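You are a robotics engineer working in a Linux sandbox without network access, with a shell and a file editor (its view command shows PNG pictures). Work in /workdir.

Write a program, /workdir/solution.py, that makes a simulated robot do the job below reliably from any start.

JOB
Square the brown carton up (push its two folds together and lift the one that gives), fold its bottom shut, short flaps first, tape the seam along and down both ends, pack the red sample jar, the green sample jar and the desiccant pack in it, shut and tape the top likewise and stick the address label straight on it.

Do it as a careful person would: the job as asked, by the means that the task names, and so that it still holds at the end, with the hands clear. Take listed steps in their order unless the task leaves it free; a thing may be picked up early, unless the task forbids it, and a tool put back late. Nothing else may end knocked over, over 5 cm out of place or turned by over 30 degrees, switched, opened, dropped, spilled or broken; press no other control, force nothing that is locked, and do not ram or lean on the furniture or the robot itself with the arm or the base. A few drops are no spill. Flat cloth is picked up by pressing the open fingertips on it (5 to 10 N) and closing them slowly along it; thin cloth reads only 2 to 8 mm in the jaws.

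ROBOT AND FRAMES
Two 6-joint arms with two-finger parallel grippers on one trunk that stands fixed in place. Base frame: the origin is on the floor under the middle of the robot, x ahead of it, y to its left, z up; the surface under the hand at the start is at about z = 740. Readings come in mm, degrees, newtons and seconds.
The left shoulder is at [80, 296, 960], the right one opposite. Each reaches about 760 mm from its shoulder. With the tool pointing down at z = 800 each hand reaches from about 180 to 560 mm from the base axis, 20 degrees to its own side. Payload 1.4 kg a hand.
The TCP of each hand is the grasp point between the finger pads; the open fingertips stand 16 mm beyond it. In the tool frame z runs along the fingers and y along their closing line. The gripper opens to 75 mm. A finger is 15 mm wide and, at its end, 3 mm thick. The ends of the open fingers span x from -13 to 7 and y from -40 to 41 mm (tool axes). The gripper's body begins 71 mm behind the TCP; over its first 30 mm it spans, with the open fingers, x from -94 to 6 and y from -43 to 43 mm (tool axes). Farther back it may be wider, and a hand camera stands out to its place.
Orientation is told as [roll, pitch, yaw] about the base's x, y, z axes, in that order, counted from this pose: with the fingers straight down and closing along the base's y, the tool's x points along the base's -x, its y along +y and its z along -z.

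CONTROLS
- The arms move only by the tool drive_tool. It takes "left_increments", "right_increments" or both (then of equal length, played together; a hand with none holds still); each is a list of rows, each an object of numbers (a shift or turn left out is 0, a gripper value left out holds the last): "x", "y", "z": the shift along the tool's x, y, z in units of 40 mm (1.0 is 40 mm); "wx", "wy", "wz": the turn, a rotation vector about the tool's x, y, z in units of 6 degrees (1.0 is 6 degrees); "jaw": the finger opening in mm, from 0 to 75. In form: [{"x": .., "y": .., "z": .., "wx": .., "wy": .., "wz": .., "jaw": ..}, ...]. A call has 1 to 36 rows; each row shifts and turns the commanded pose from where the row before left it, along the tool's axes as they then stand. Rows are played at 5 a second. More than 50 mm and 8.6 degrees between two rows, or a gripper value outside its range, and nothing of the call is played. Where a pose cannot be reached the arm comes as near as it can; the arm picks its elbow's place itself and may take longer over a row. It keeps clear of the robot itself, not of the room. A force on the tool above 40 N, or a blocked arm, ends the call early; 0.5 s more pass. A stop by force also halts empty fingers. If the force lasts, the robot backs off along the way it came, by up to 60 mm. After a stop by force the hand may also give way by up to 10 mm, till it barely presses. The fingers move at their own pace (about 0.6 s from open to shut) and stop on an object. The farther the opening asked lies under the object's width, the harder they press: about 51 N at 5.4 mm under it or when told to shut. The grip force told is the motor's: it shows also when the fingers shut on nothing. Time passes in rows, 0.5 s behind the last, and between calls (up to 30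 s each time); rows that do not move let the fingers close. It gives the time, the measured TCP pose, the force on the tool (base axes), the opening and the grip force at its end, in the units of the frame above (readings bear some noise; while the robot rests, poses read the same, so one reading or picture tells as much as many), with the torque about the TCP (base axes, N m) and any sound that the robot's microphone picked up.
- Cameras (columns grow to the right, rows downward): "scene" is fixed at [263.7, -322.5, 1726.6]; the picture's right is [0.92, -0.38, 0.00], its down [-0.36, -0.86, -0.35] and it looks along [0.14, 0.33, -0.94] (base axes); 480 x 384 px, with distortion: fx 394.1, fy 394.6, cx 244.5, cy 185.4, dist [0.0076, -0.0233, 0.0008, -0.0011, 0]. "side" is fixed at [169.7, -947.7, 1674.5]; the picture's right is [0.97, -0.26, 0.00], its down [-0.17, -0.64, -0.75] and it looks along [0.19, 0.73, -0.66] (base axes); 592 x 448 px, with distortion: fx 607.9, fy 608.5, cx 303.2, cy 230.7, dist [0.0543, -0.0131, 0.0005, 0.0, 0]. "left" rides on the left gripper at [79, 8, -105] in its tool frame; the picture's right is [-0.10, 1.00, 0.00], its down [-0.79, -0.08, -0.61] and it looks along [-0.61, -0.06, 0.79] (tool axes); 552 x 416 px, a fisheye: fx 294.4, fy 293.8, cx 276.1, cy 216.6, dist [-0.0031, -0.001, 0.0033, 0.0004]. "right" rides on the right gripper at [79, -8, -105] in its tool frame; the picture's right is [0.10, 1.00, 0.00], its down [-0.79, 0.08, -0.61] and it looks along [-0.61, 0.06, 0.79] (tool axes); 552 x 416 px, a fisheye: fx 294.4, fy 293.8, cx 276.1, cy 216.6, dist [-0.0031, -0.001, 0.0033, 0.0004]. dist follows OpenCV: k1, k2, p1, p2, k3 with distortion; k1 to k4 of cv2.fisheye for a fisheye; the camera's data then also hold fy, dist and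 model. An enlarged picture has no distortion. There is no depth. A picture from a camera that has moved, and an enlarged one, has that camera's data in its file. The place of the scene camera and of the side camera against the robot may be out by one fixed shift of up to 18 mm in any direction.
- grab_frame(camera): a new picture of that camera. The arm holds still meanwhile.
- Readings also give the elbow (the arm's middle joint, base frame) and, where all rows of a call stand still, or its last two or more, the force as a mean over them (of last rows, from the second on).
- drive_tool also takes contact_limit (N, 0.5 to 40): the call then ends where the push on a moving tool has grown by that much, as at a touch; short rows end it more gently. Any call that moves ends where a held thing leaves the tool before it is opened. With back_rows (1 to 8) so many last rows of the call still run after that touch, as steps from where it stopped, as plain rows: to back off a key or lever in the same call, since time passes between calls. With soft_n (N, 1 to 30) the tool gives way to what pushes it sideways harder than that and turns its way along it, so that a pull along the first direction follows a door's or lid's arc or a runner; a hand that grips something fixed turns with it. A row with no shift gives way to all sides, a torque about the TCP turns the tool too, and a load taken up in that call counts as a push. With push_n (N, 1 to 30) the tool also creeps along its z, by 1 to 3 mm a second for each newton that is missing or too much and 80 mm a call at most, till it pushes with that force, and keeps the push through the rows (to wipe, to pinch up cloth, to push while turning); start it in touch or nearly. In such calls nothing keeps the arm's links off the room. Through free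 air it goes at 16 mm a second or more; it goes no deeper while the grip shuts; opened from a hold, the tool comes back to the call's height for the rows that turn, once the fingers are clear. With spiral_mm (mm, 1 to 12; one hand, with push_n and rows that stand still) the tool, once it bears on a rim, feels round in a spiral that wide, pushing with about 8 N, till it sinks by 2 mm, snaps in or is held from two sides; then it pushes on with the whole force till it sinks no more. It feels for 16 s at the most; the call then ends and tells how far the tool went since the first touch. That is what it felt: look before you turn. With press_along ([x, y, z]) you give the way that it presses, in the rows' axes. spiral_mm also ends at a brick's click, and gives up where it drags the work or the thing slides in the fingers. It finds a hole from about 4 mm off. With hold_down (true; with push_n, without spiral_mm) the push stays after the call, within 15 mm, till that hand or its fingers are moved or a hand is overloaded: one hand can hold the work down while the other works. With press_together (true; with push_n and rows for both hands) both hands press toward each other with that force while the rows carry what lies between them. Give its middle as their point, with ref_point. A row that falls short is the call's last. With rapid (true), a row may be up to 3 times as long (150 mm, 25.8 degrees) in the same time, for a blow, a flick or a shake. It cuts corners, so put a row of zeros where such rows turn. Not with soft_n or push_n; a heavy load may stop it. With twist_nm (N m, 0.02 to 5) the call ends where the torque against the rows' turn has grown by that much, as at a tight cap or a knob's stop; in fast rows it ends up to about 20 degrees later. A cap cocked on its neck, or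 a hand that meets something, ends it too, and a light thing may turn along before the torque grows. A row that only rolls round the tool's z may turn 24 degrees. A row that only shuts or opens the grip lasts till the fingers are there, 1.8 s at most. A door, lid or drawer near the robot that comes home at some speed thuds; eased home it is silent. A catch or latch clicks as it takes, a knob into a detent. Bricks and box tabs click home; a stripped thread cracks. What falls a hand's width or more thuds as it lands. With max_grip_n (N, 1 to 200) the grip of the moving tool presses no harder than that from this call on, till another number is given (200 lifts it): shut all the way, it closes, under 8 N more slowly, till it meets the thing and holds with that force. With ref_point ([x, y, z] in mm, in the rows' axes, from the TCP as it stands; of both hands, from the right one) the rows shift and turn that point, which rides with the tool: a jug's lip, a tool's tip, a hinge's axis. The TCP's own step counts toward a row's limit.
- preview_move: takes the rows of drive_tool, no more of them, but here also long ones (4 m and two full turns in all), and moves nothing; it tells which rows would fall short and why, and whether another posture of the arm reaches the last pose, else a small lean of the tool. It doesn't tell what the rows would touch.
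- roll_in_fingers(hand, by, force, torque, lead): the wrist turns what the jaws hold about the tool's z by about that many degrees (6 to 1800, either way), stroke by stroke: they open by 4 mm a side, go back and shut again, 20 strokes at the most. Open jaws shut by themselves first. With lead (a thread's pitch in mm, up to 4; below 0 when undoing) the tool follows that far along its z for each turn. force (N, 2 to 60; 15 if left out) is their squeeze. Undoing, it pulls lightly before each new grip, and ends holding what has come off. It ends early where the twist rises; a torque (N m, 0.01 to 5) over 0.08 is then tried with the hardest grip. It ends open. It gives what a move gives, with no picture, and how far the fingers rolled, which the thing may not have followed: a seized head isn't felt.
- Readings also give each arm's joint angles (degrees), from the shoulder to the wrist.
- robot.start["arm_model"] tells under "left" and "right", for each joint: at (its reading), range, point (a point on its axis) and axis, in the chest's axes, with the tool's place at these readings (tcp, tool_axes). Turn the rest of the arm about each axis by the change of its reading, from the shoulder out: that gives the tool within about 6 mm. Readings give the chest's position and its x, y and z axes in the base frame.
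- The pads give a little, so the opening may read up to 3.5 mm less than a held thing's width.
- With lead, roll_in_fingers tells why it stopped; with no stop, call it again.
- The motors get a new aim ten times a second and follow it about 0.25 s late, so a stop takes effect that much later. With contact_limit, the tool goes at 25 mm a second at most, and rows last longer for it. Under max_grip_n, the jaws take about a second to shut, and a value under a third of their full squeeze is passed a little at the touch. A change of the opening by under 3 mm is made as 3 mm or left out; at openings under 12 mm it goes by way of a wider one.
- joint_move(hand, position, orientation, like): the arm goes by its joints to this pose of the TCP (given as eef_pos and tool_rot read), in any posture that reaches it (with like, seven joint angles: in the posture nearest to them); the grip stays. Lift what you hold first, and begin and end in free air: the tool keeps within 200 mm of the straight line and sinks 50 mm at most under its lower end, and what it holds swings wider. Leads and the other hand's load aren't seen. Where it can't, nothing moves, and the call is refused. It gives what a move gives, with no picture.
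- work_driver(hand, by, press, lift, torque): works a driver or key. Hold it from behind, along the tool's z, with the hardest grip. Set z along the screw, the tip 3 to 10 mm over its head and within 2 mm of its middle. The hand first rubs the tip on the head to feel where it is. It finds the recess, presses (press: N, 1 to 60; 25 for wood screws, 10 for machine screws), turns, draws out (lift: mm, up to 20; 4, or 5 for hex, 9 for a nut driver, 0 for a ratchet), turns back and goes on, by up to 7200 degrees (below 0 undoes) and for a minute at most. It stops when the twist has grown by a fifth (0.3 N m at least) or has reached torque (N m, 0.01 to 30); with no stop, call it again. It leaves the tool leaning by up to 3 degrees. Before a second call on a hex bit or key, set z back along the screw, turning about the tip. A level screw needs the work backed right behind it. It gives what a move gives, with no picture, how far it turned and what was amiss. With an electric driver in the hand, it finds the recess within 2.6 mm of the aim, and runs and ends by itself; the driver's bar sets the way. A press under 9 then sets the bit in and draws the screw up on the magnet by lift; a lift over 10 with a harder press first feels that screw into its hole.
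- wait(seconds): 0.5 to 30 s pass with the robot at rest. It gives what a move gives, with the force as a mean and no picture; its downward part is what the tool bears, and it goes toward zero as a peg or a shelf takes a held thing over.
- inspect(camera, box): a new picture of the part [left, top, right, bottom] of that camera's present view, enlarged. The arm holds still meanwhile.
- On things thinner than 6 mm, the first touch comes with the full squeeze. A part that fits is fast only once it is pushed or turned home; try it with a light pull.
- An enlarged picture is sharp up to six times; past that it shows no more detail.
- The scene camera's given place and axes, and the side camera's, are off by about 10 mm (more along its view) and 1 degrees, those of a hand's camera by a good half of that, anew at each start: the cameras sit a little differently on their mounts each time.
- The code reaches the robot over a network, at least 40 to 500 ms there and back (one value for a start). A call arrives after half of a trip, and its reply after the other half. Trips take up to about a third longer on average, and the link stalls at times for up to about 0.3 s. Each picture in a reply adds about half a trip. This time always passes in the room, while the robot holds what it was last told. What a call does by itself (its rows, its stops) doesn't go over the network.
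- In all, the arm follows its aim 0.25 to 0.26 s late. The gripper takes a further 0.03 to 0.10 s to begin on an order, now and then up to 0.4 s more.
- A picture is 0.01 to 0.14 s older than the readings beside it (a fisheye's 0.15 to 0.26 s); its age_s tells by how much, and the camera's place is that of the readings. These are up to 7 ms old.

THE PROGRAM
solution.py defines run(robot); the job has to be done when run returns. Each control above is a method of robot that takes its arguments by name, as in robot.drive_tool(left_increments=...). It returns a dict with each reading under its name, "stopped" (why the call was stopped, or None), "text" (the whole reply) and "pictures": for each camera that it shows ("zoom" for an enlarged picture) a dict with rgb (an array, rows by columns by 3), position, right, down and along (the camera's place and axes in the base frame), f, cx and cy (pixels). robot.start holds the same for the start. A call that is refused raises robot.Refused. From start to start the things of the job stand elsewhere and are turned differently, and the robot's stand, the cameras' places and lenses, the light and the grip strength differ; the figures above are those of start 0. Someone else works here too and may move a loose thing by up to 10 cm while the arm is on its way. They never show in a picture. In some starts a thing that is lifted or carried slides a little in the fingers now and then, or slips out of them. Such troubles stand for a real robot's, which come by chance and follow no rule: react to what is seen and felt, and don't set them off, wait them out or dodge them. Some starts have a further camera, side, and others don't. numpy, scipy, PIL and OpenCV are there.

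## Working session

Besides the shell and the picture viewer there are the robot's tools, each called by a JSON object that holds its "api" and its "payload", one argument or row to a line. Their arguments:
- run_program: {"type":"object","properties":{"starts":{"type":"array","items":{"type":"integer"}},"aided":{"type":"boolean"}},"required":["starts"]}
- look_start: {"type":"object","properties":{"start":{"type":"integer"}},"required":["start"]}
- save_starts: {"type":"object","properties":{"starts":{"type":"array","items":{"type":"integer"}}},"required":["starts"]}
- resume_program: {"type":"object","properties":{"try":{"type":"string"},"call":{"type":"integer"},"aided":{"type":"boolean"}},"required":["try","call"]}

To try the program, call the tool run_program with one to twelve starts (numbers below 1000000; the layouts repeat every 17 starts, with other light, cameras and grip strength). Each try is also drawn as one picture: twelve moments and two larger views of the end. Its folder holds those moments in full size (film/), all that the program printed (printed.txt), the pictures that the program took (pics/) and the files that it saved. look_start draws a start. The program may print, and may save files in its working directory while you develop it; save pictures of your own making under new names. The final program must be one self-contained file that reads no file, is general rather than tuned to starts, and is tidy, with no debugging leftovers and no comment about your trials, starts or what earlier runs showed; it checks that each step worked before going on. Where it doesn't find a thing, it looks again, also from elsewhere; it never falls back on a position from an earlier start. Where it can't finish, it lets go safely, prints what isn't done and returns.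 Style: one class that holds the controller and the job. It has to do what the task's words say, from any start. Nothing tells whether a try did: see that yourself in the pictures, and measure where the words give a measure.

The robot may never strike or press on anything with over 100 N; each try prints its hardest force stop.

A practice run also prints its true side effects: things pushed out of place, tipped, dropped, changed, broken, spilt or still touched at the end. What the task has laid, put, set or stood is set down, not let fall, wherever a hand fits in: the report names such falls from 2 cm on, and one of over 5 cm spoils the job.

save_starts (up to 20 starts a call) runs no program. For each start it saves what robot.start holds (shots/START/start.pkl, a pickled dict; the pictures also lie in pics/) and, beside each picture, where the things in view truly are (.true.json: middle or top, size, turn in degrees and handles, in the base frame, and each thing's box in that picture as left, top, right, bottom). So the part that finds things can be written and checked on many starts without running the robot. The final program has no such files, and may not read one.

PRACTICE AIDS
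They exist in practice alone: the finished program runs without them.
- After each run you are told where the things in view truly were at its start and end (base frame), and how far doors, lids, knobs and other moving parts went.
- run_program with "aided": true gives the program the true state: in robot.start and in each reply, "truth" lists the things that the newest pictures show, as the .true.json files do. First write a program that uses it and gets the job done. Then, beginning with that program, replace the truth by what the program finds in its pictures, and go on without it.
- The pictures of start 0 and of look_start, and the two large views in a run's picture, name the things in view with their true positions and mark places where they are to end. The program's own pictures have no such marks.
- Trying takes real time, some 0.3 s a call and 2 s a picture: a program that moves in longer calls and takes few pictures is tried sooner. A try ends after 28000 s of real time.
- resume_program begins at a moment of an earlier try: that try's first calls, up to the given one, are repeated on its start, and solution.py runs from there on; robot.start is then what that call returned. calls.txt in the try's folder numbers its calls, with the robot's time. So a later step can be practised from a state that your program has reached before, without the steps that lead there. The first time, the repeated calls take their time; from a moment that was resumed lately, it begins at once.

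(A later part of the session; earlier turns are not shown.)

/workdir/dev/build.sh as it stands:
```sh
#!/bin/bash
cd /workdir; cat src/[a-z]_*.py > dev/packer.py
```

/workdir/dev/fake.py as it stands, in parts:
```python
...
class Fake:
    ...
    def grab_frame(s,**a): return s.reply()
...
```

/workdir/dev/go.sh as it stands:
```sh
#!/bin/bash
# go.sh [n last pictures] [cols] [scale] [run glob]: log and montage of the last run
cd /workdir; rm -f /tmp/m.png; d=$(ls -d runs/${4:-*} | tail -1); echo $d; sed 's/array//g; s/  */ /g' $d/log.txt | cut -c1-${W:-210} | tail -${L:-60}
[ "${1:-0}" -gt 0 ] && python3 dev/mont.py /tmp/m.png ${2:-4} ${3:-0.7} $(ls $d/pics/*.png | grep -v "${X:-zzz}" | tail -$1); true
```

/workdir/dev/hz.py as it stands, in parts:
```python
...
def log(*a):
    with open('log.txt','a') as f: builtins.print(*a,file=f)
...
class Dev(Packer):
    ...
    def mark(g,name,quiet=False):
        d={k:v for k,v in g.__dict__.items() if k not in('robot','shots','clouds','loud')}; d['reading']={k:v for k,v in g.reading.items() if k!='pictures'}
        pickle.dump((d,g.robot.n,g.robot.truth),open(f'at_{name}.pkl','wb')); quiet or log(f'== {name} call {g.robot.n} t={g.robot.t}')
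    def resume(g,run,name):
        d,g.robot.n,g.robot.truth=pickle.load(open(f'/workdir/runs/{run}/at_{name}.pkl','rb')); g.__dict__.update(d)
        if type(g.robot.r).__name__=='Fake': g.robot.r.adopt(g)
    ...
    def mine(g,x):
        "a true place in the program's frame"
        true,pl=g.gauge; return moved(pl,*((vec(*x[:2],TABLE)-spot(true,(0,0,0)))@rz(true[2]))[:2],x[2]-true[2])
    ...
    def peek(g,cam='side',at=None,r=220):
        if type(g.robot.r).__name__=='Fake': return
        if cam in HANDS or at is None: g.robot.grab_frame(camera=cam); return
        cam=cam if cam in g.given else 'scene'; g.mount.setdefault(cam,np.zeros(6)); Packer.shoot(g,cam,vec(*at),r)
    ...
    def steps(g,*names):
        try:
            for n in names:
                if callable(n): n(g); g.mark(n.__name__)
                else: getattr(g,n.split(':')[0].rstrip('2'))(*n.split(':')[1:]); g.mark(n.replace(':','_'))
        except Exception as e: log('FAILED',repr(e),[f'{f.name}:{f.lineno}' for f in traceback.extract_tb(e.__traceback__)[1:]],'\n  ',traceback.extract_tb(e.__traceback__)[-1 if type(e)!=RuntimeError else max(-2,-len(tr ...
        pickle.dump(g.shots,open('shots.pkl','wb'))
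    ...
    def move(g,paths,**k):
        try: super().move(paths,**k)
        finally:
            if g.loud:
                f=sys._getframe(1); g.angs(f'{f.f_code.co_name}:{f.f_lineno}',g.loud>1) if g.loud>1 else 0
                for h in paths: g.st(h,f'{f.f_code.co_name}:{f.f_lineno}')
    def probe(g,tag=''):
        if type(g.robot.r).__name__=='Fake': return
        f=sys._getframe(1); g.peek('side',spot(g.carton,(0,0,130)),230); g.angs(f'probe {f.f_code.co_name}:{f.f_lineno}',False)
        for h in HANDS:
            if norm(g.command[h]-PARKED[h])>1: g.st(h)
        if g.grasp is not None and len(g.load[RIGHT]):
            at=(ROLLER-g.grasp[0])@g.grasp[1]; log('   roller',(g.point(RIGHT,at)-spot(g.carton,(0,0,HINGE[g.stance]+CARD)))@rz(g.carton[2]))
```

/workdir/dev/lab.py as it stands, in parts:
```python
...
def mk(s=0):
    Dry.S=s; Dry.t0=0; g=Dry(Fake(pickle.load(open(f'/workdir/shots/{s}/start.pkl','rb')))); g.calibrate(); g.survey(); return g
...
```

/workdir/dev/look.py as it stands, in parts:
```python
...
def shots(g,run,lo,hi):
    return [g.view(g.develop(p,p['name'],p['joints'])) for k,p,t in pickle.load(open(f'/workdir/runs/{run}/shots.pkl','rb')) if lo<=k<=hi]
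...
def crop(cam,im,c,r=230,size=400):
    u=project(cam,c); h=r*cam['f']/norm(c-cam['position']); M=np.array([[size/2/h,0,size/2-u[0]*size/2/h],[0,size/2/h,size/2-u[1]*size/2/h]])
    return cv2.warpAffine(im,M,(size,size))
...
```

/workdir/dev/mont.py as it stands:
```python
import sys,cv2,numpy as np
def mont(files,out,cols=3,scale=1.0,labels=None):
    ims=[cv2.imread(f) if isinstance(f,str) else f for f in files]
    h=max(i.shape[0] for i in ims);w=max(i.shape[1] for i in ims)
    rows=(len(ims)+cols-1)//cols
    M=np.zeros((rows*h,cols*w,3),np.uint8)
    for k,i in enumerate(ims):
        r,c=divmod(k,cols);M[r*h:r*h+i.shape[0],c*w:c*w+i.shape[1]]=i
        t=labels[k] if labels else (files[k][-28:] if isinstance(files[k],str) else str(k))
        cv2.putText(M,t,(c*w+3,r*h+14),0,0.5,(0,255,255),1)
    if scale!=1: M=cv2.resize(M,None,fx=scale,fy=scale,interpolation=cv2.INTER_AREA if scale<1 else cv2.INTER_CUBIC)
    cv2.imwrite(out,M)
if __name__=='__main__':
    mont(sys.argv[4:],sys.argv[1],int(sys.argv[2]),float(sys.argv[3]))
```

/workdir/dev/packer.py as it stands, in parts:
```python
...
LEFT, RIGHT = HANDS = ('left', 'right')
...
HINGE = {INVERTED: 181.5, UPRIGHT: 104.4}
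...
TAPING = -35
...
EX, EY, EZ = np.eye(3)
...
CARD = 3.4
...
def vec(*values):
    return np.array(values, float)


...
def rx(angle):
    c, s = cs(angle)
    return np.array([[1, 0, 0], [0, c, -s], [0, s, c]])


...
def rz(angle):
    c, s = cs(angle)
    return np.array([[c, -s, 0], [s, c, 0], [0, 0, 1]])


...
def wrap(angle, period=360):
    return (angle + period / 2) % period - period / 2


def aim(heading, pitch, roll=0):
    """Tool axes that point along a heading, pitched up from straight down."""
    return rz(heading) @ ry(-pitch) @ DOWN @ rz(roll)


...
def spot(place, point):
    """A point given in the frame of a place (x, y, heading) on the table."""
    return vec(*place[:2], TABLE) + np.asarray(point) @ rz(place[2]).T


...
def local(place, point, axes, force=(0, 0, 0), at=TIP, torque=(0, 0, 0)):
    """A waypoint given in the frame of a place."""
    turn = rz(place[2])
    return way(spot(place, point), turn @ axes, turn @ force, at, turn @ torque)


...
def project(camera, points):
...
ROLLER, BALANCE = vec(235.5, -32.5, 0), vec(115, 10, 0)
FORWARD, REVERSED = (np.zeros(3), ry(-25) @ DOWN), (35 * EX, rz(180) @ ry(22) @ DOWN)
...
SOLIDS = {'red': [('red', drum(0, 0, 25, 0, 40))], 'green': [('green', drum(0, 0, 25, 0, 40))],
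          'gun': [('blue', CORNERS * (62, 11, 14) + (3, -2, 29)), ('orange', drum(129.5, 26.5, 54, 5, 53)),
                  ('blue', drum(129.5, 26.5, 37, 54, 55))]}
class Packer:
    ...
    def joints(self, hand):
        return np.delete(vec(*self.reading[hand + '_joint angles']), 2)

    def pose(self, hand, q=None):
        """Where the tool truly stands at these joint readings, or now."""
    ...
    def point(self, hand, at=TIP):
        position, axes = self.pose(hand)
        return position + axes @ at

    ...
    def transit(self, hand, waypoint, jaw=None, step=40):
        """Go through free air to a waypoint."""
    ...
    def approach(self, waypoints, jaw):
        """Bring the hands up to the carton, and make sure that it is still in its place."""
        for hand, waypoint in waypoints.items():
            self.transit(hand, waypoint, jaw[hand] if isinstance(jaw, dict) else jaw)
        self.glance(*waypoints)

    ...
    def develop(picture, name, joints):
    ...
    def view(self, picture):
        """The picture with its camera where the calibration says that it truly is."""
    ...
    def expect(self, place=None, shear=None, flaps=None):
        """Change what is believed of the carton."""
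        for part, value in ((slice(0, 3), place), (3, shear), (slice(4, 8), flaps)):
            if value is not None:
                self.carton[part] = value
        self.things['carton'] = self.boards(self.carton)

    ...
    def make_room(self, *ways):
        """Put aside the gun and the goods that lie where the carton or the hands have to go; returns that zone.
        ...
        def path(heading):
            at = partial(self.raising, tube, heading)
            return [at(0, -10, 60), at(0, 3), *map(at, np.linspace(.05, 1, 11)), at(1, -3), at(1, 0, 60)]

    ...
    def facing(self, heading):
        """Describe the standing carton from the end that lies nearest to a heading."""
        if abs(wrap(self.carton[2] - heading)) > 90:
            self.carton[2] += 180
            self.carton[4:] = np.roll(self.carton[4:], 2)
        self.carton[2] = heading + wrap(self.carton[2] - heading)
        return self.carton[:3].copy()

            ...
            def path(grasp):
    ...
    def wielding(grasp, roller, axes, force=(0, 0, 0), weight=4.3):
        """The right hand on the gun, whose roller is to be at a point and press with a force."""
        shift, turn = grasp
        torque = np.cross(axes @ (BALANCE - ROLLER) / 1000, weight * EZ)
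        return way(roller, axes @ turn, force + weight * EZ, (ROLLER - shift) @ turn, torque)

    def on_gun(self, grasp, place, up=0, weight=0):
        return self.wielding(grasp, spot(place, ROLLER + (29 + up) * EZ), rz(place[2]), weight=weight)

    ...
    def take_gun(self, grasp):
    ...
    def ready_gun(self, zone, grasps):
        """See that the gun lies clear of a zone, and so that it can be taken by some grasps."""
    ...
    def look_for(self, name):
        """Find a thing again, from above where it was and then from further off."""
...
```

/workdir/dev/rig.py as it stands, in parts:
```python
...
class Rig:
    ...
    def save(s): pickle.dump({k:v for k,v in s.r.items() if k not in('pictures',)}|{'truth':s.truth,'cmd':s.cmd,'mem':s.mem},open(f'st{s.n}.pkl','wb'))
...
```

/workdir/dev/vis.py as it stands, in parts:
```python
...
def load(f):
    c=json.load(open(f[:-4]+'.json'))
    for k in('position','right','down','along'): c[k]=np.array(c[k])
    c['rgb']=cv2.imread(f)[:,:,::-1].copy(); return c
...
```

View /tmp/m.png

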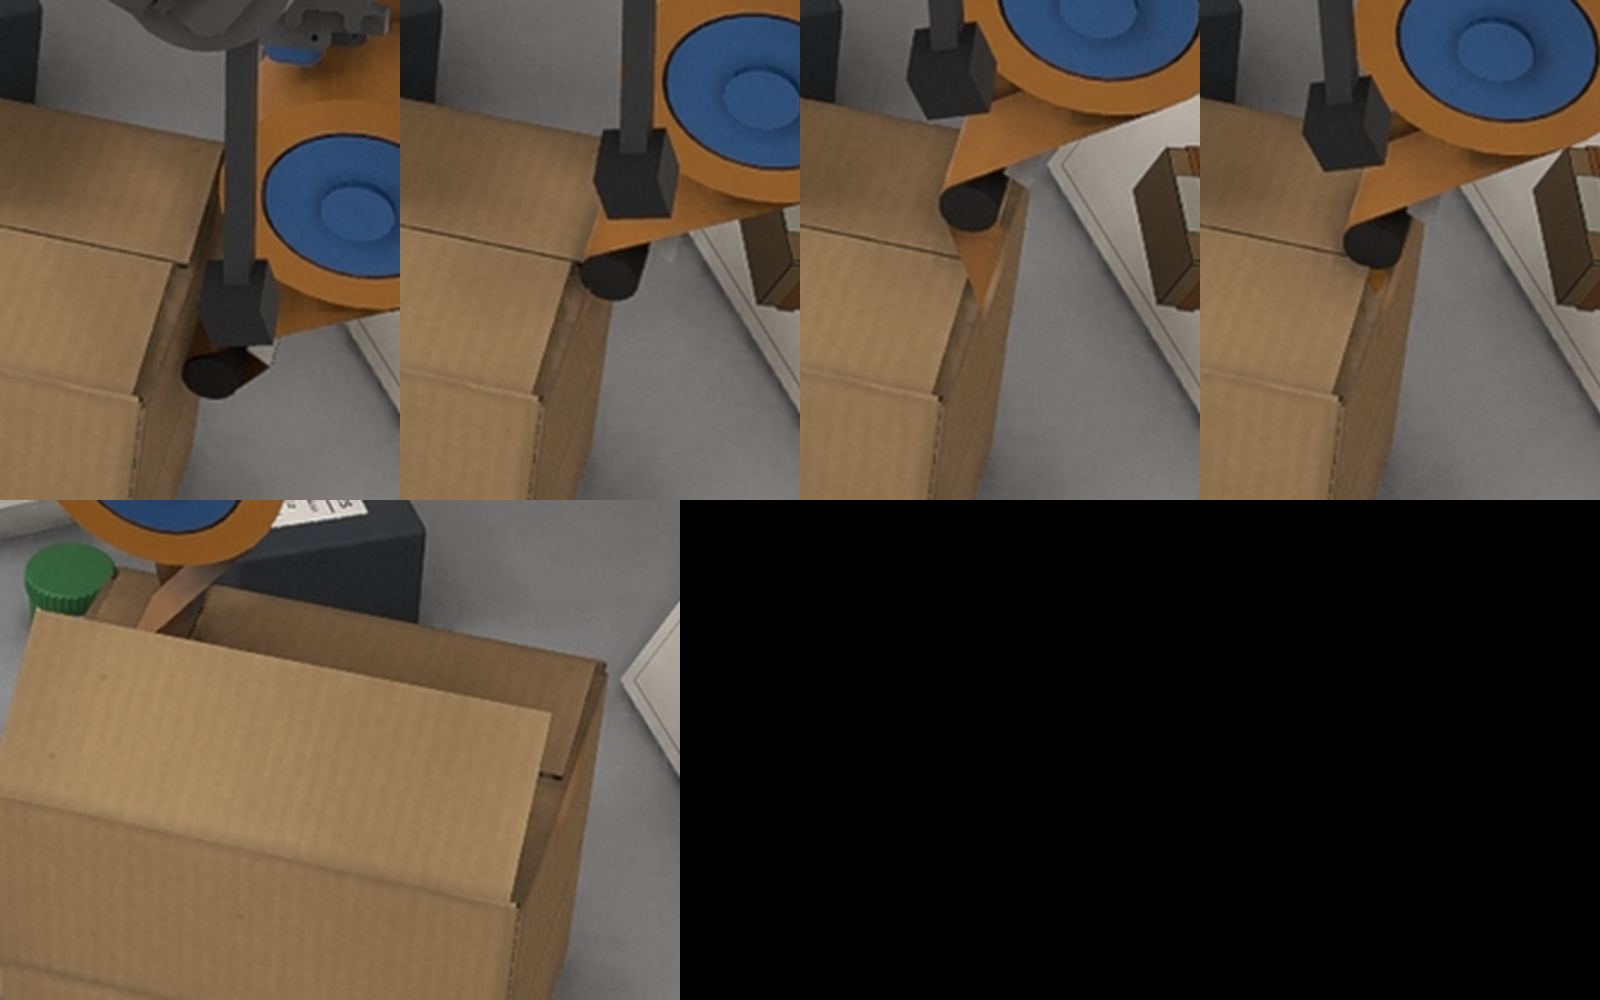

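```bash
cd /workdir; cat > /tmp/t.py <<'E'
import sys; sys.path.insert(0,'/workdir/dev')
from hz import *
for run in ('068_start0','067_start0'):
  S=pickle.load(open(f'/workdir/runs/{run}/shots.pkl','rb'))
  for n,p,T in S:
    if n<200 or n>226: continue
    t=T['blue tape gun']; c=T['carton']; a,b=T['left wall'],T['right wall']
    m=(vec(*a['centre'])+b['centre'])/2; m[2]=925; yaw=c['yaw']; yaw=-35+wrap(yaw+35,180)
    f=lambda x:(vec(*x)-m)@rz(yaw)
    print(n,p['name'],t['n'],f(t['centre']),[f(h) for h in t.get('handles',[])],t.get('tilt'),t.get('yaw'),yaw)
print(t)
E
python3 /tmp/t.py
```

```text
202 right 202 [ 236.9 -390.5 -156. ] [array([ 202.8, -479.4, -156. ])] 0 25.0 -33.0
204 right 204 [ 236.9 -390.5 -156. ] [array([ 202.8, -479.4, -156. ])] 0 25.0 -33.0
209 left 209 [ 234.7 -390.7  -80. ] [array([ 197.8, -479. ,  -79. ])] 1 24.0 -33.0
200 right 76 [ 236.9 -390.5 -156. ] [array([ 202.8, -479.4, -156. ])] 0 25.0 -33.0
202 right 202 [ 236.9 -390.5 -156. ] [array([ 202.8, -479.4, -156. ])] 0 25.0 -33.0
204 right 204 [ 236.9 -390.5 -156. ] [array([ 202.8, -479.4, -156. ])] 0 25.0 -33.0
209 left 209 [ 235.2 -391.6  -79. ] [array([ 198.4, -479.9,  -78. ])] 1 24.0 -33.0
{'name': 'blue tape gun', 'centre': [441.0, -583.0, 846.0], 'size': [307.0, 125.0, 58.0], 'yaw': 24.0, 'tilt': 1, 'foot_top_z': [815.0, 877.0], 'handles': [[362.0, -637.0, 847.0]], 'n': 209}
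```

```bash
cd /workdir; cat > /tmp/t.py <<'E'
import sys; sys.path.insert(0,'/workdir/dev')
from hz import *
from lab import mk
import json,glob
from PIL import Image
g=mk(0); g.resume('068_start0','failed')
print(g.carton, g.place['gun'], g.mine((*vec(441,-583),24)))
S=pickle.load(open(f'/workdir/runs/068_start0/shots.pkl','rb'))
print([(n,p['name']) for n,p,T in S])
print(g.offset)
T=S[1][2]; t=T['blue tape gun']; print(t, g.mine((*t['handles'][0][:2],t['yaw'])))
E
python3 /tmp/t.py; cat dev/lab.py; cat runs/068_start0/pics/268_zoom.json | head -c 900
```

```text
[ 451.8 -133.5  -33.6   91.3   90.    90.    90.    90. ] [ 354.  -641.    23.2] [ 430.5 -586.6   23.6]
[(202, 'right'), (204, 'right'), (209, 'left')]
{'left': array([ 1.5, -0.3,  0.5, -0.4,  2.8,  3.9]), 'right': array([ 0.4, -0.3,  1.2,  2.6,  1.9, -2.6])}
{'name': 'blue tape gun', 'centre': [443.0, -583.0, 769.0], 'size': [307.0, 125.0, 58.0], 'yaw': 25.0, 'tilt': 0, 'foot_top_z': [740.0, 798.0], 'handles': [[366.0, -639.0, 769.0]], 'n': 204} [ 355.1 -642.1   24.6]
import sys; sys.path.insert(0,'/workdir/dev')
from dry import *
import hz; hz.log=print
def mk(s=0):
    Dry.S=s; Dry.t0=0; g=Dry(Fake(pickle.load(open(f'/workdir/shots/{s}/start.pkl','rb')))); g.calibrate(); g.survey(); return g
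def mg(g,h,W): return ' '.join(f'{g.solve(h,w)[1]:3.0f}' for w in W)
def lim(g,h,w):
    q,m=g.solve(h,w); return f'{m:.0f}:{q.round().astype(int)}'
{"position": [169.7, -947.7, 1674.5], "right": [0.9666, -0.2561, 0.0], "down": [-0.1684, -0.6353, -0.7537], "along": [0.193, 0.7285, -0.6573], "f": 1154.2, "cx": 233.3, "cy": 184.1, "age_s": 0.019}
```

```bash
cd /workdir; cat > /tmp/t.py <<'E'
import sys; sys.path.insert(0,'/workdir/dev')
from hz import *
from lab import mk
import json,glob
from PIL import Image, ImageDraw
g=mk(0); g.resume('068_start0','failed')
T=g.robot.truth; t=T['blue tape gun']; print(t)
c=T['carton']; a,b=T['left wall'],T['right wall']; print(c,a,b)
m=(vec(*a['centre'])+b['centre'])/2; m[2]=925; yaw=c['yaw']; yaw=-35+wrap(yaw+35,180)
f=lambda x:(vec(*x)-m)@rz(yaw)
print(f(t['centre']),f(t['handles'][0]))
print(g.gauge)
E
python3 /tmp/t.py
```

```text
{'name': 'blue tape gun', 'centre': [389.0, -69.0, 1086.0], 'size': [307.0, 125.0, 58.0], 'yaw': -27.0, 'tilt': 93, 'foot_top_z': [919.0, 1252.0], 'handles': [[338.0, -41.0, 1161.0]], 'n': 226}
{'name': 'brown carton', 'centre': [410.0, -194.0, 871.0], 'size': [230.0, 101.0, 4.0], 'yaw': -32.0, 'tilt': 90, 'foot_top_z': [821.0, 922.0], 'n': 226} {'name': 'brown carton left wall', 'centre': [357.0, -65.0, 871.0], 'moves': 'turns', 'axis': [0.0, 0.0, 1.0], 'pivot': [404.0, 0.0, 871.0], 'now': 87.6, 'shut_open': [90.0, 0.0], 'n': 226} {'name': 'brown carton right wall', 'centre': [555.0, -189.0, 871.0], 'moves': 'turns', 'axis': [0.0, 0.0, 1.0], 'pivot': [508.0, -254.0, 871.0], 'now': 87.6, 'shut_open': [90.0, 0.0], 'n': 226}
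[-87.6  13.7 161. ] [-145.6   10.4  236. ]
(array([ 412., -150.,    0.]), array([ 404.6, -153.4,   -0.4]))
```

```bash
cd /workdir; python3 - <<'E'
import sys; sys.path.insert(0,'dev')
from ed import *
s=open('dev/hz.py').read()
s=s.replace("""log('   roller',(g.point(RIGHT,at)-spot(g.carton,(0,0,HINGE[g.stance]+CARD)))@rz(g.carton[2]))""",
"""o=spot(g.carton,(0,0,HINGE[g.stance]+CARD)); C=rz(g.carton[2]); mine=[(g.point(RIGHT,(p-g.grasp[0])@g.grasp[1])-o)@C for p in(ROLLER,vec(93.5,18.2,0),vec(0,0,0))]
            log('   roller,centre,handle',*mine,'z axis',g.pose(RIGHT)[1]@g.grasp[1].T@EZ@C)
            t,a,b,c=g.T('blue tape gun'),g.T('left wall'),g.T('right wall'),g.T('carton')
            if t and t['n']>=g.robot.n-1:
                m=(vec(*a['centre'])+b['centre'])/2; m[2]=o[2]; C=rz(-35+wrap(c['yaw']+35,180))
                log('   TRUE centre,handle',*[(vec(*x)-m)@C for x in(t['centre'],*t.get('handles',[]))],'tilt',t['tilt'],'yaw',t['yaw'],c['yaw'])""")
s=s.replace("g.peek('side',spot(g.carton,(0,0,130)),230);","g.peek('side',spot(g.carton,(0,0,HINGE[g.stance]+40)),230);")
open('dev/hz.py','w').write(s)
E
cat dev/ed.py | head -30
cat > solution.py <<'E'
import sys; sys.path.insert(0,'/workdir/dev')
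from hz import *
def t1(self):
        self.look_for('gun')
        self.ready_gun(self.make_room(), (FORWARD, REVERSED))
        self.take_gun(REVERSED)
        self.move({RIGHT: self.on_gun(REVERSED, self.place['gun'], 90, 4.3)}, step=12)
        place, top = self.facing(TAPING), HINGE[self.stance] + CARD
        turn = rz(place[2])
        def roller(x, z, lean, push=0, weight=0, y=0):
            return self.wielding(REVERSED, spot(place, (x, y, top + z)), turn @ rx(90) @ rz(lean - 90), turn @ (push, 0, -weight))
        def astride(x, y, z, force=0):
            return local(place, (x, y, top + z), aim(0, 32), -force * EZ)
        def look():
            self.probe(); self.robot.grab_frame(camera='side'); self.probe2=1; self.peek('scene',spot(place,(60,0,top)),200)
        self.approach({LEFT: astride(-75, 0, 100)}, 75)
        self.move({LEFT: [astride(-75, 0, 50 * (1 - f), 17 * f) for f in np.linspace(0, 1, 6)]}, step=10)
        self.move({LEFT: [astride(-75, 0, 0, force) for force in (22, 22, 17)]}, step=10, jaw=45)
        self.expect(flaps=[90] * 4)
        self.transit(RIGHT, roller(165, -50, 8), step=25)
        self.mark('pre')
        self.robot.grab_frame(camera='side'); self.probe(); self.peek('scene',spot(place,(60,0,top)),200); self.peek(RIGHT); self.peek(LEFT)
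        self.move({RIGHT: [roller(131, -50, 8), roller(131, -50, 8, -5)]}, step=6, hold=2)
        self.move({RIGHT: [roller(131, -30, 8, -6), roller(131, 0, 8, -6)]}, step=6)
        self.move({RIGHT: [roller(131, 0, 8), roller(135, 36, 8), roller(102, 36, 12)]}, step=8, hold=1)
        self.move({RIGHT: [roller(102, 12, 12), roller(102, 12, 12, 0, 8)]}, step=6, hold=1)
        self.robot.grab_frame(camera='side'); self.probe(); self.peek('scene',spot(place,(60,0,top)),200); self.peek(LEFT)
        self.move({RIGHT: roller(70, 12, 15, 0, 10)}, step=6)
        self.robot.grab_frame(camera='side'); self.probe()
        self.move({RIGHT: [roller(70, 12, 15),roller(70, 30, 15),roller(70, 30, 15,y=-15),roller(70, 12, 15,y=-15),roller(70, 12, 15,0,8,y=-15),roller(45, 12, 15,0,10,y=-15)]}, step=6)
        self.robot.grab_frame(camera='side'); self.probe()
def run(robot):
    g=Dev(robot); g.resume('067_start0','200')
    g.steps(t1)
E
bash dev/build.sh
```

```text
import os; os.chdir('/workdir')
def sub(f,a,b,n=1):
    s=open(f).read(); assert s.count(a)>=1,(f,a); open(f,'w').write(s.replace(a,b) if n==0 else s.replace(a,b,n))
def between(f,a,b,new):
    s=open(f).read(); i=s.index(a); j=s.index(b,i) if b else len(s); open(f,'w').write(s[:i]+new+s[j:])
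A,B,C,D,E,F='src/a_head.py','src/b_arm.py','src/c_see.py','src/d_erect.py','src/e_close.py','src/f_fill.py'
```

{"api": "resume_program", "payload": {
  "try": "067_start0",
  "call": 200,
  "aided": true
}}

```text
start 0: the program ran to its end; ended at 423 s after 31 calls; force stops 0; side effects: parcel back bottom is still touched; parcel front bottom is still touched; parcel gun is still touched; picture: runs/069_start0/film.png
truly, at the start (base frame, mm): brown carton middle [412.0, -70.0, 742.0], turned -90.0 degrees; red sample jar middle [300.0, 237.0, 760.0], turned 121.0 degrees; brown carton inside top [367.0, -70.0, 823.0], turned -90.0 degrees; green sample jar middle [424.0, 189.0, 760.0], turned -6.0 degrees; desiccant pack middle [430.0, 304.0, 752.0], turned -174.0 degrees; address label middle [527.0, 190.0, 815.0], turned -90.0 degrees; brown carton left bottom flap middle [325.0, -35.0, 748.0], turned to 0.0 degrees (shut 90.0, open 0.0); brown carton front bottom flap middle [321.0, -70.0, 742.0], turned to 0.0 degrees (shut 90.0, open 0.0); brown carton left wall middle [412.0, -35.0, 748.0], turned to 2.0 degrees (shut 90.0, open 0.0); brown carton back bottom flap middle [321.0, -230.0, 751.0], turned to 0.0 degrees (shut 90.0, open 0.0); brown carton right bottom flap middle [324.0, -265.0, 745.0], turned to -0.0 degrees (shut 90.0, open 0.0); brown carton back wall middle [412.0, -230.0, 751.0], turned to 178.0 degrees (shut 90.0, open 0.0); brown carton left top flap middle [499.0, -35.0, 748.0], turned to 0.0 degrees (shut 90.0, open 0.0); brown carton front top flap middle [503.0, -70.0, 742.0], turned to 0.0 degrees (shut 90.0, open 0.0); brown carton right wall middle [412.0, -265.0, 745.0], turned to 2.0 degrees (shut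 90.0, open 0.0); brown carton back top flap middle [503.0, -230.0, 751.0], turned to 0.0 degrees (shut 90.0, open 0.0)
truly, at the end (base frame, mm): brown carton middle [411.0, -194.0, 871.0], turned -32.0 degrees; red sample jar middle [300.0, 237.0, 760.0], turned 121.0 degrees; brown carton inside top [455.0, -125.0, 916.0], turned -32.0 degrees; green sample jar middle [424.0, 189.0, 760.0], turned -6.0 degrees; desiccant pack middle [430.0, 304.0, 752.0], turned -174.0 degrees; address label middle [527.0, 190.0, 815.0], turned -90.0 degrees; brown carton left bottom flap middle [392.0, -87.0, 918.0], turned to 90.0 degrees (shut 90.0, open 0.0); brown carton left wall middle [358.0, -64.0, 871.0], turned to 87.8 degrees (shut 90.0, open 0.0); blue tape gun middle [510.0, -174.0, 1085.0], turned -39.0 degrees; brown carton front bottom flap middle [433.0, -159.0, 922.0], turned to 90.3 degrees (shut 90.0, open 0.0); brown carton back bottom flap middle [482.0, -93.0, 922.0], turned to 90.3 degrees (shut 90.0, open 0.0); brown carton back wall middle [503.0, -59.0, 871.0], turned to 92.2 degrees (shut 90.0, open 0.0); brown carton left top flap middle [358.0, -64.0, 784.0], turned to 0.0 degrees (shut 90.0, open 0.0); brown carton right bottom flap middle [522.0, -166.0, 918.0], turned to 90.0 degrees (shut 90.0, open 0.0); brown carton front top flap middle [411.0, -193.0, 780.0], turned to 1.2 degrees (shut 90.0, open 0.0); brown carton back top flap middle [503.0, -59.0, 780.0], turned to 1.0 degrees (shut 90.0, open 0.0)
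truly, parts that move: brown carton left bottom flap turns from 90 (shut) to 0 (open) degrees: 0 at the start, 0 to 90 on the way, 90 at the end; brown carton front bottom flap turns from 90 (shut) to 0 (open) degrees: 0 at the start, 0 to 90.3 on the way, 90.3 at the end; brown carton left wall turns from 90 (shut) to 0 (open) degrees: 2 at the start, 2 to 88.8 on the way, 87.8 at the end; brown carton back bottom flap turns from 90 (shut) to 0 (open) degrees: 0 at the start, 0 to 90.3 on the way, 90.3 at the end; brown carton right bottom flap turns from 90 (shut) to 0 (open) degrees: -0 at the start, -0 to 90 on the way, 90 at the end; brown carton back wall turns from 90 (shut) to 0 (open) degrees: 178 at the start, 91.2 to 178 on the way, 92.2 at the end; brown carton left top flap turns from 90 (shut) to 0 (open) degrees: 0 at the start, 0 to 0 on the way, 0 at the end; brown carton front top flap turns from 90 (shut) to 0 (open) degrees: 0 at the start, 0 to 1.2 on the way, 1.2 at the end
```

```bash
cd /workdir; bash dev/go.sh 0; ls runs/069_start0/pics/*.png; python3 dev/mont.py /tmp/m.png 4 0.7 $(ls runs/069_start0/pics/*.png | tail -14 | grep -v side)
```

```text
runs/069_start0
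== pre call 212 t=398.4
#214 probe t1:22 bbf=90 fbf=90 lbf=90 rbf=90 [ 449.8 -130.8 -32.4] z=871 tilt=90?
#214 l tip=[387.7 -90. 927.6] e=[-1.4 2.1 2.8] er=[ 0.3 0.6 -0.2] F=[-1.6 2.2 17.7] w=45.9
#214 r tip=[ 603.9 -215. 1062.2] e=[ 1.8 -0.9 -12.3] er=[-0.1 1.7 -0.5] F=[ 6. -1.3 -2.6] w=21.8
 roller,centre,handle [162.2 -3.5 -62.1] [196.1 -1. 84.8] [167.3 1. 175.5] z axis [-0. -1. 0.]
 TRUE centre,handle [200.7 1.6 89.1] [171.6 4.6 180.1] tilt 88 yaw -46.0 -32.0
#219 SOUND heard: rip, rip
#223 probe t1:27 bbf=90 fbf=90 lbf=90 rbf=90 [ 449.3 -130.8 -32.4] z=871 tilt=90?
#223 l tip=[387.7 -89.9 927.6] e=[-1.4 2.1 2.9] er=[ 0.4 0.7 -0.2] F=[-1.3 1.9 18.7] w=45.6
#223 r tip=[ 539.6 -170.9 1132.7] e=[ 1.7 0.6 -3.8] er=[-0.2 0.5 -0.1] F=[2.9 0.6 5.6] w=21.8
 roller,centre,handle [101.9 -0. 8.1] [122.8 1. 157.4] [ 86.1 1.7 245.3] z axis [-0. -1. 0.]
 TRUE centre,handle [125.7 5.4 159.1] [ 90. 7.9 247.1] tilt 89 yaw -39.0 -32.0
#226 SOUND heard: rip
#228 probe t1:29 bbf=90 fbf=90 lbf=90 rbf=90 [ 449.3 -130.8 -32.4] z=871 tilt=90?
#228 l tip=[387.7 -89.9 927.6] e=[-1.4 2.1 2.9] er=[ 0.4 0.7 -0.2] F=[-1.4 1.4 17.3] w=45.6
#228 r tip=[ 511.6 -153.9 1132.2] e=[ 8.8 -5.6 -3.6] er=[-1.3 -0.8 -1. ] F=[ 4.1 -1.2 5.8] w=21.8
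 roller,centre,handle [85.1 -2.5 9. ] [ 93.8 -1. 159.5] [ 50.1 0.7 244.1] z axis [-0. -1. 0.]
 TRUE centre,handle [ 97.6 3.2 160.1] [ 54.2 6.7 245.1] tilt 89 yaw -40.0 -32.0
#229 SOUND heard: rip
#231 probe t1:31 bbf=90 fbf=90 lbf=90 rbf=90 [ 449.3 -130.8 -32.4] z=871 tilt=90?
#231 l tip=[387.7 -89.9 927.6] e=[-1.4 2.1 2.9] er=[ 0.4 0.7 -0.2] F=[-0.7 1.1 18.1] w=45.6
#231 r tip=[ 480.4 -152. 1132.2] e=[ 6.8 -5.1 -3.6] er=[-1.2 -1.2 -0.6] F=[ 2.5 -0.8 6.2] w=21.8
 roller,centre,handle [ 59.3 -17.1 9. ] [ 67.2 -16.2 159.6] [ 22.9 -15.2 244. ] z axis [-0. -1. 0.]
 TRUE centre,handle [ 70.3 -11.5 160.1] [ 26.8 -8. 245.1] tilt 89 yaw -39.0 -32.0
== t1 call 231 t=422.8
runs/069_start0/pics/246_right.png
runs/069_start0/pics/248_right.png
runs/069_start0/pics/250_right.png
runs/069_start0/pics/256_left.png
runs/069_start0/pics/260_side.png
runs/069_start0/pics/261_zoom.png
runs/069_start0/pics/262_zoom.png
runs/069_start0/pics/263_right.png
runs/069_start0/pics/264_left.png
runs/069_start0/pics/270_side.png
runs/069_start0/pics/271_zoom.png
runs/069_start0/pics/272_zoom.png
runs/069_start0/pics/273_left.png
runs/069_start0/pics/275_side.png
runs/069_start0/pics/276_zoom.png
runs/069_start0/pics/278_side.png
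runs/069_start0/pics/279_zoom.png
```

View /tmp/m.png

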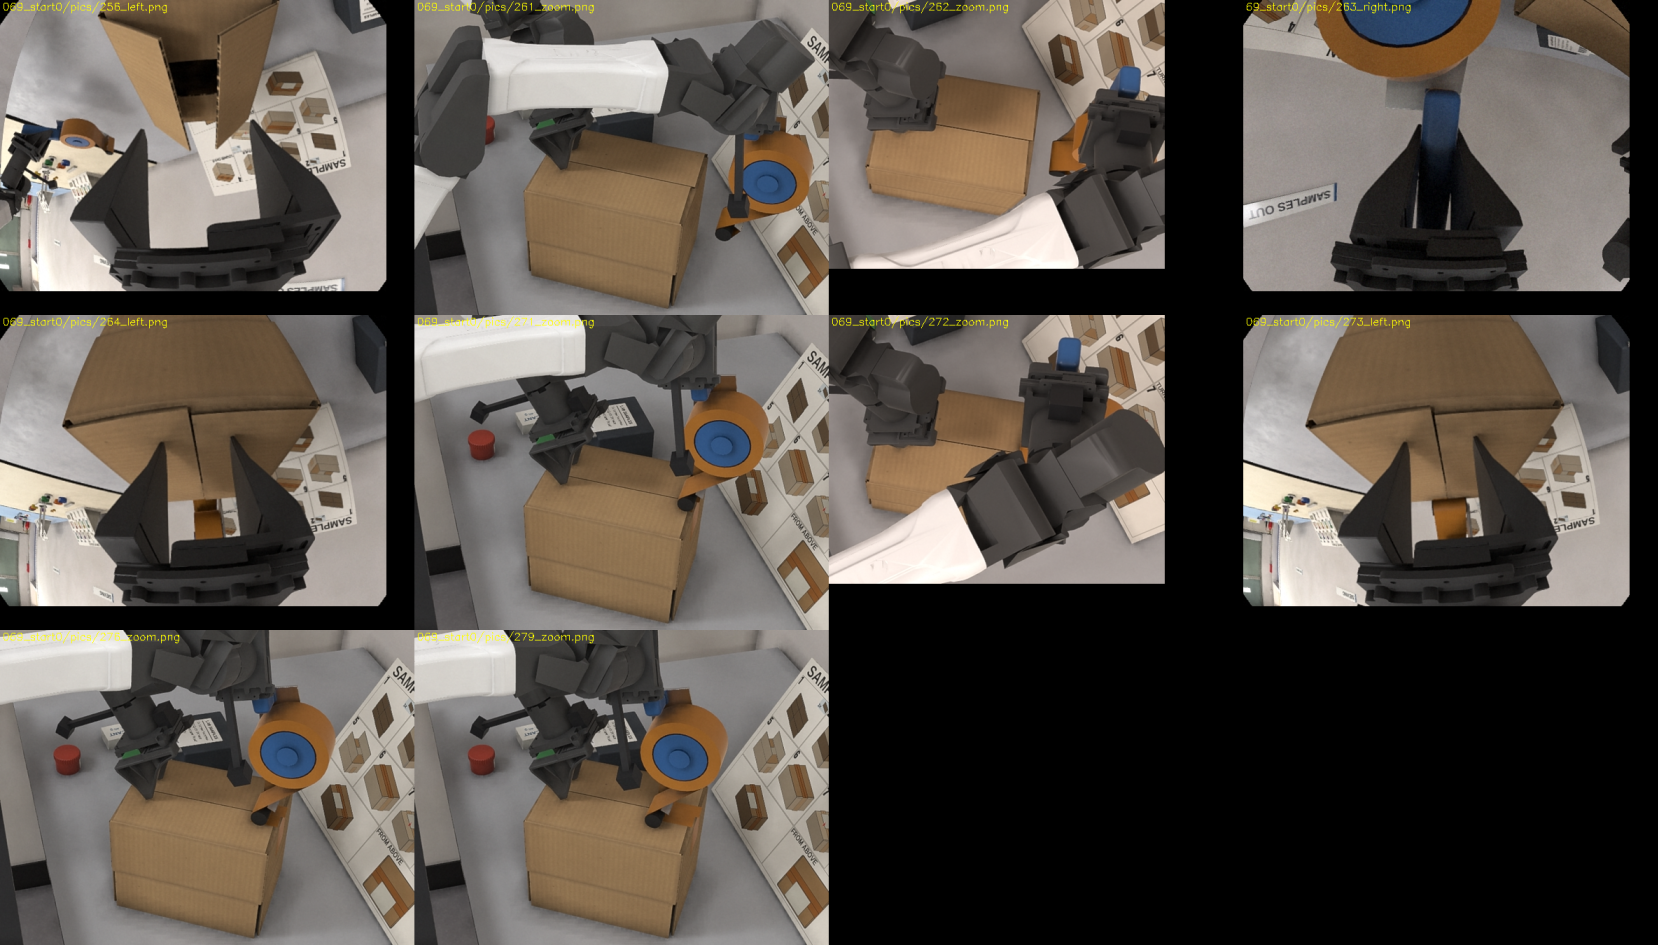

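```bash
cd /workdir; python3 - <<'E'
from PIL import Image
import json,numpy as np
W=Image.new('RGB',(1600,1000))
P=np.array([548,-188,925.])
for i,f in enumerate(['068_start0/pics/261','068_start0/pics/268','069_start0/pics/261','069_start0/pics/271','069_start0/pics/276','069_start0/pics/279']):
    im=Image.open(f'runs/{f}_zoom.png').convert('RGB'); c=json.load(open(f'runs/{f}_zoom.json'))
    l=(P-c['position'])@np.c_[c['right'],c['down'],c['along']]; u,v=l[:2]/l[2]*c['f']+(c['cx'],c['cy'])
    W.paste(im.crop((int(u)-100,int(v)-130,int(u)+100,int(v)+120)).resize((400,500),Image.LANCZOS),((i%4)*400,(i//4)*500))
W.save('/tmp/m.png')
E
```

```text
(no output)
```

View /tmp/m.png

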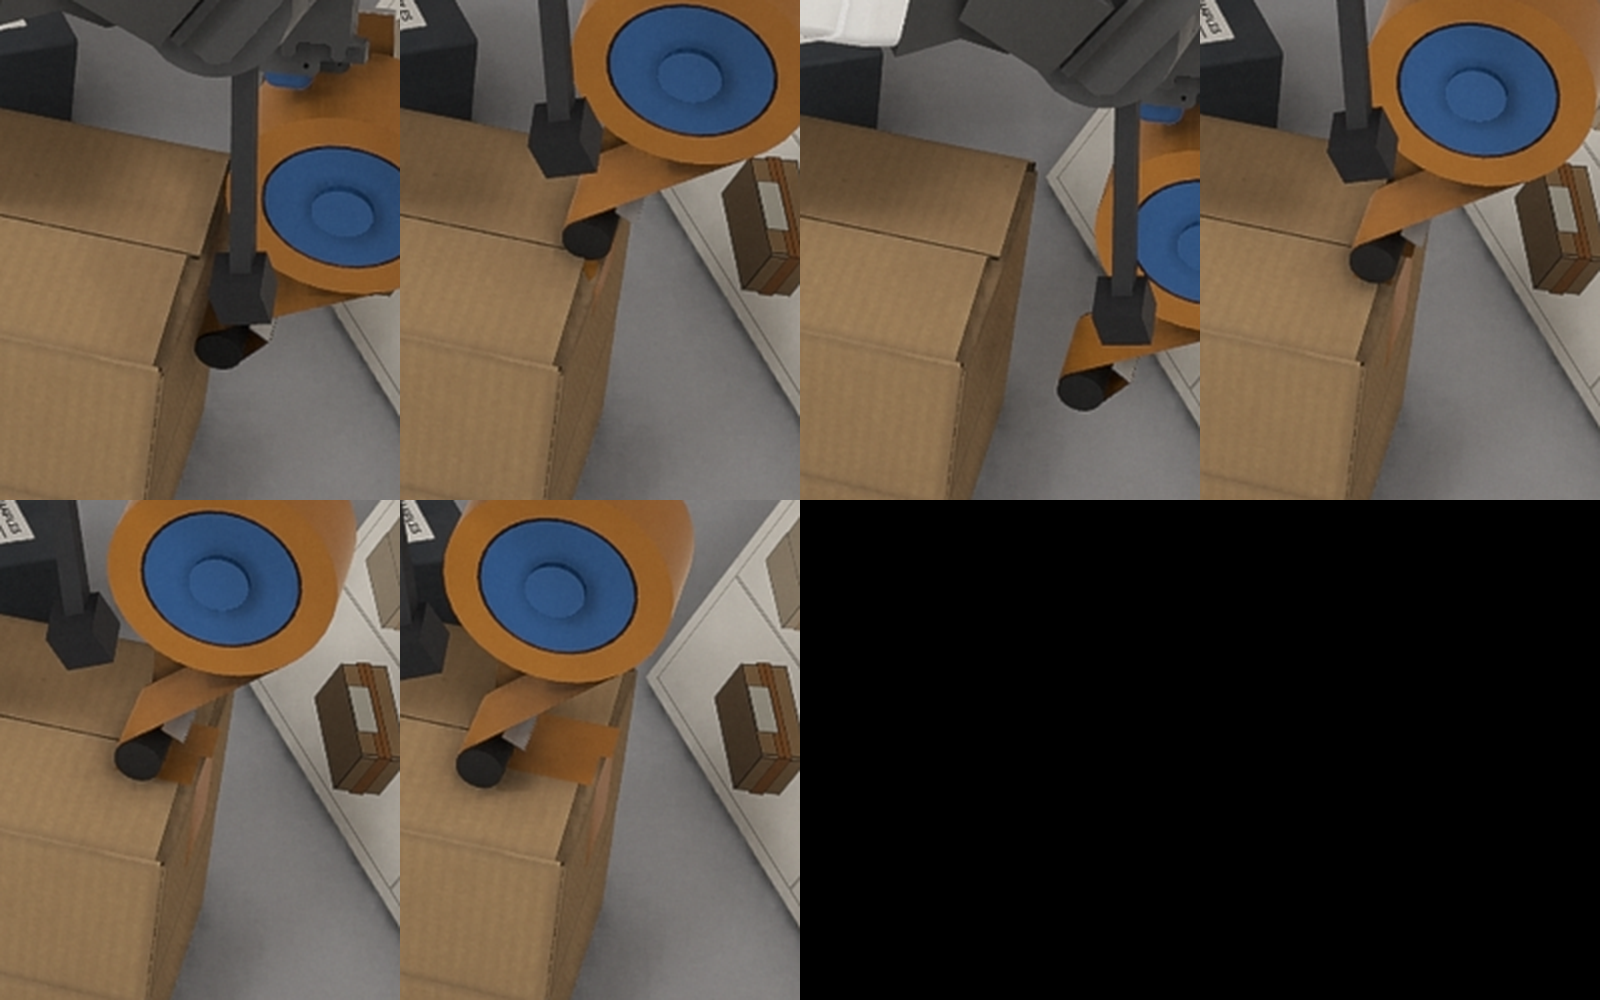

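```bash
cd /workdir
cat > /tmp/t.py <<'E'
import sys; sys.path.insert(0,'/workdir/dev')
from hz import *
from lab import mk
import json,glob
from PIL import Image, ImageDraw
g=mk(0); g.resume('069_start0','pre')
j=json.load(open('/workdir/runs/069_start0/pics/263_right.json')); print(j)
pic=j|{'rgb':np.array(Image.open('/workdir/runs/069_start0/pics/263_right.png').convert('RGB'))}
pic['dist']=np.array(pic['dist'])
cam=g.view(g.develop(pic,RIGHT,g.joints(RIGHT)))
p,R=g.pose(RIGHT,g.joints(RIGHT))
def W(pts,grasp=g.grasp): return p+((pts-29*EZ-grasp[0])@grasp[1])@R.T
im=cv2.resize(pic['rgb'],None,fx=2,fy=2,interpolation=cv2.INTER_CUBIC)
for hue,pts in SOLIDS['gun']:
    for u in project(cam,W(pts)): cv2.circle(im,tuple(((u+.5)*2).astype(int)),2,(255,255,0) if hue=='blue' else (0,255,0),-1)
ev=np.dstack([cam['hues']['orange'],cam['hues']['card'],cam['hues']['blue']])*255
Image.fromarray(np.hstack([im,cv2.resize(ev.astype(np.uint8),None,fx=1,fy=2)])).save('/tmp/m.png')
E
python3 /tmp/t.py
```

```text
{'position': [537.9, -339.3, 1047.3], 'right': [-0.8271, 0.5194, -0.2147], 'down': [-0.3353, -0.1495, 0.9302], 'along': [0.4511, 0.8414, 0.2977], 'f': 294.4, 'cx': 276.1, 'cy': 216.6, 'fy': 293.8, 'dist': [-0.0031, -0.001, 0.0033, 0.0004], 'model': 'fisheye', 'age_s': 0.222}Traceback (most recent call last):
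  File "/tmp/t.py", line 15, in <module>
    for u in project(cam,W(pts)): cv2.circle(im,tuple(((u+.5)*2).astype(int)),2,(255,255,0) if hue=='blue' else (0,255,0),-1)
             ~~~~~~~^^^^^^^^^^^^
  File "/workdir/dev/packer.py", line 227, in project
    local = (points - camera['position']) @ camera['axes']
                                            ~~~~~~^^^^^^^^
KeyError: 'axes'
```

View /tmp/m.png

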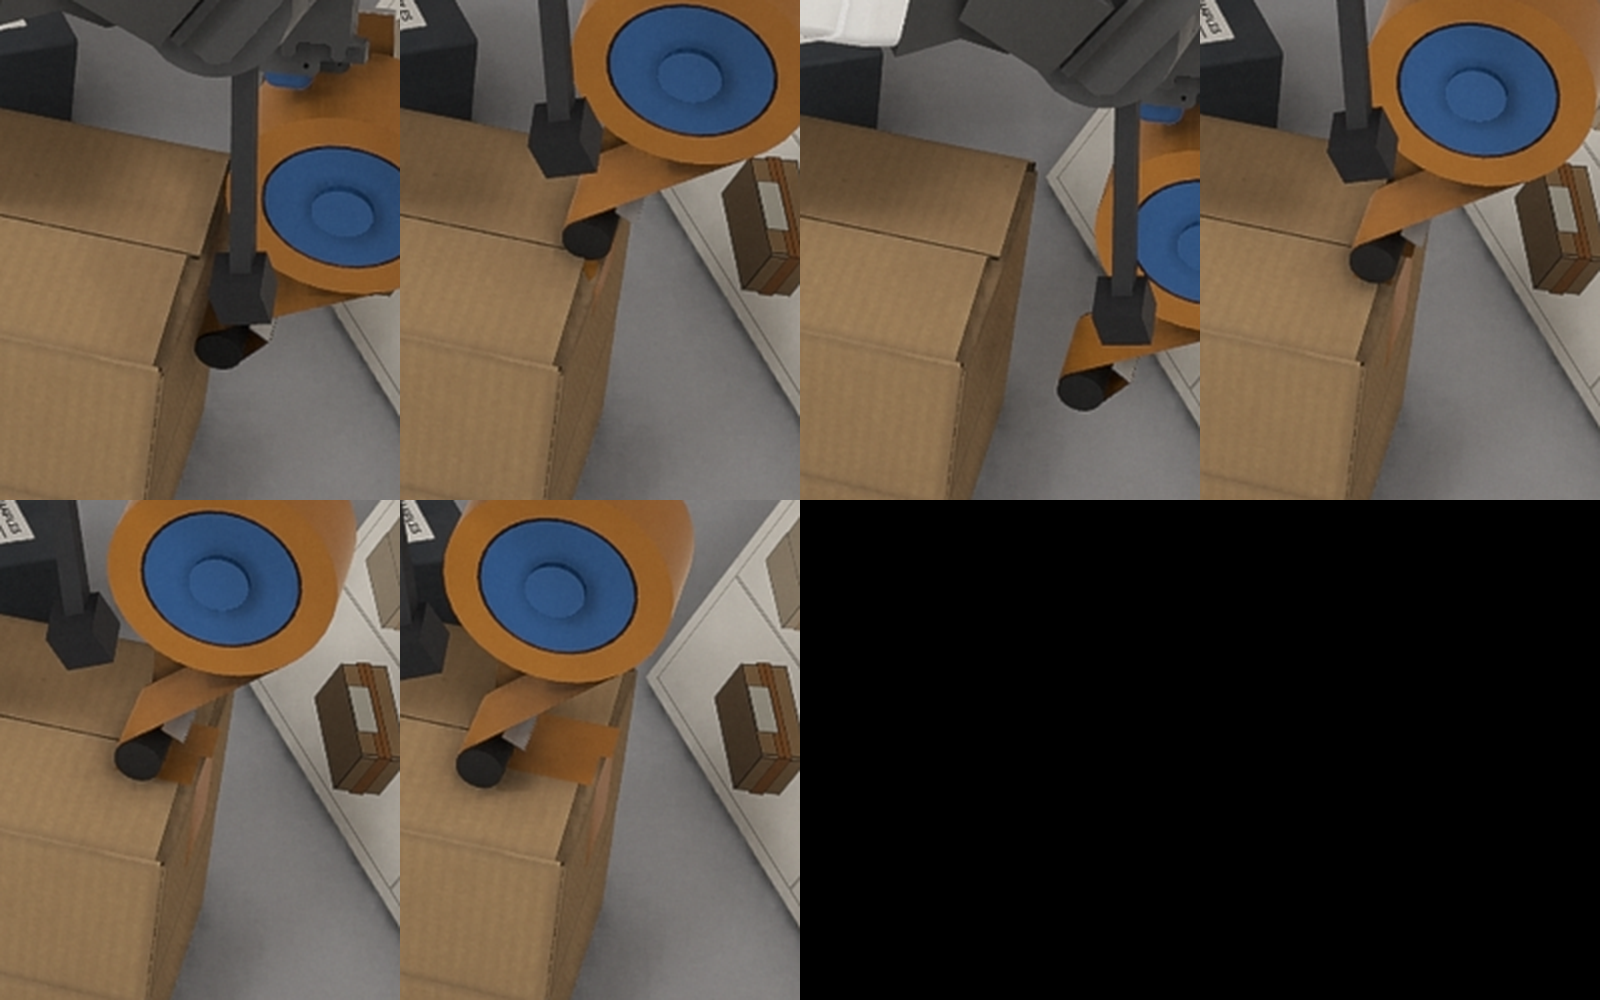

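```bash
cd /workdir; sed -i 's/cam=g.view(/cam=Packer.view(g,/' /tmp/t.py; python3 /tmp/t.py >/dev/null && echo ok
```

```text
ok
```

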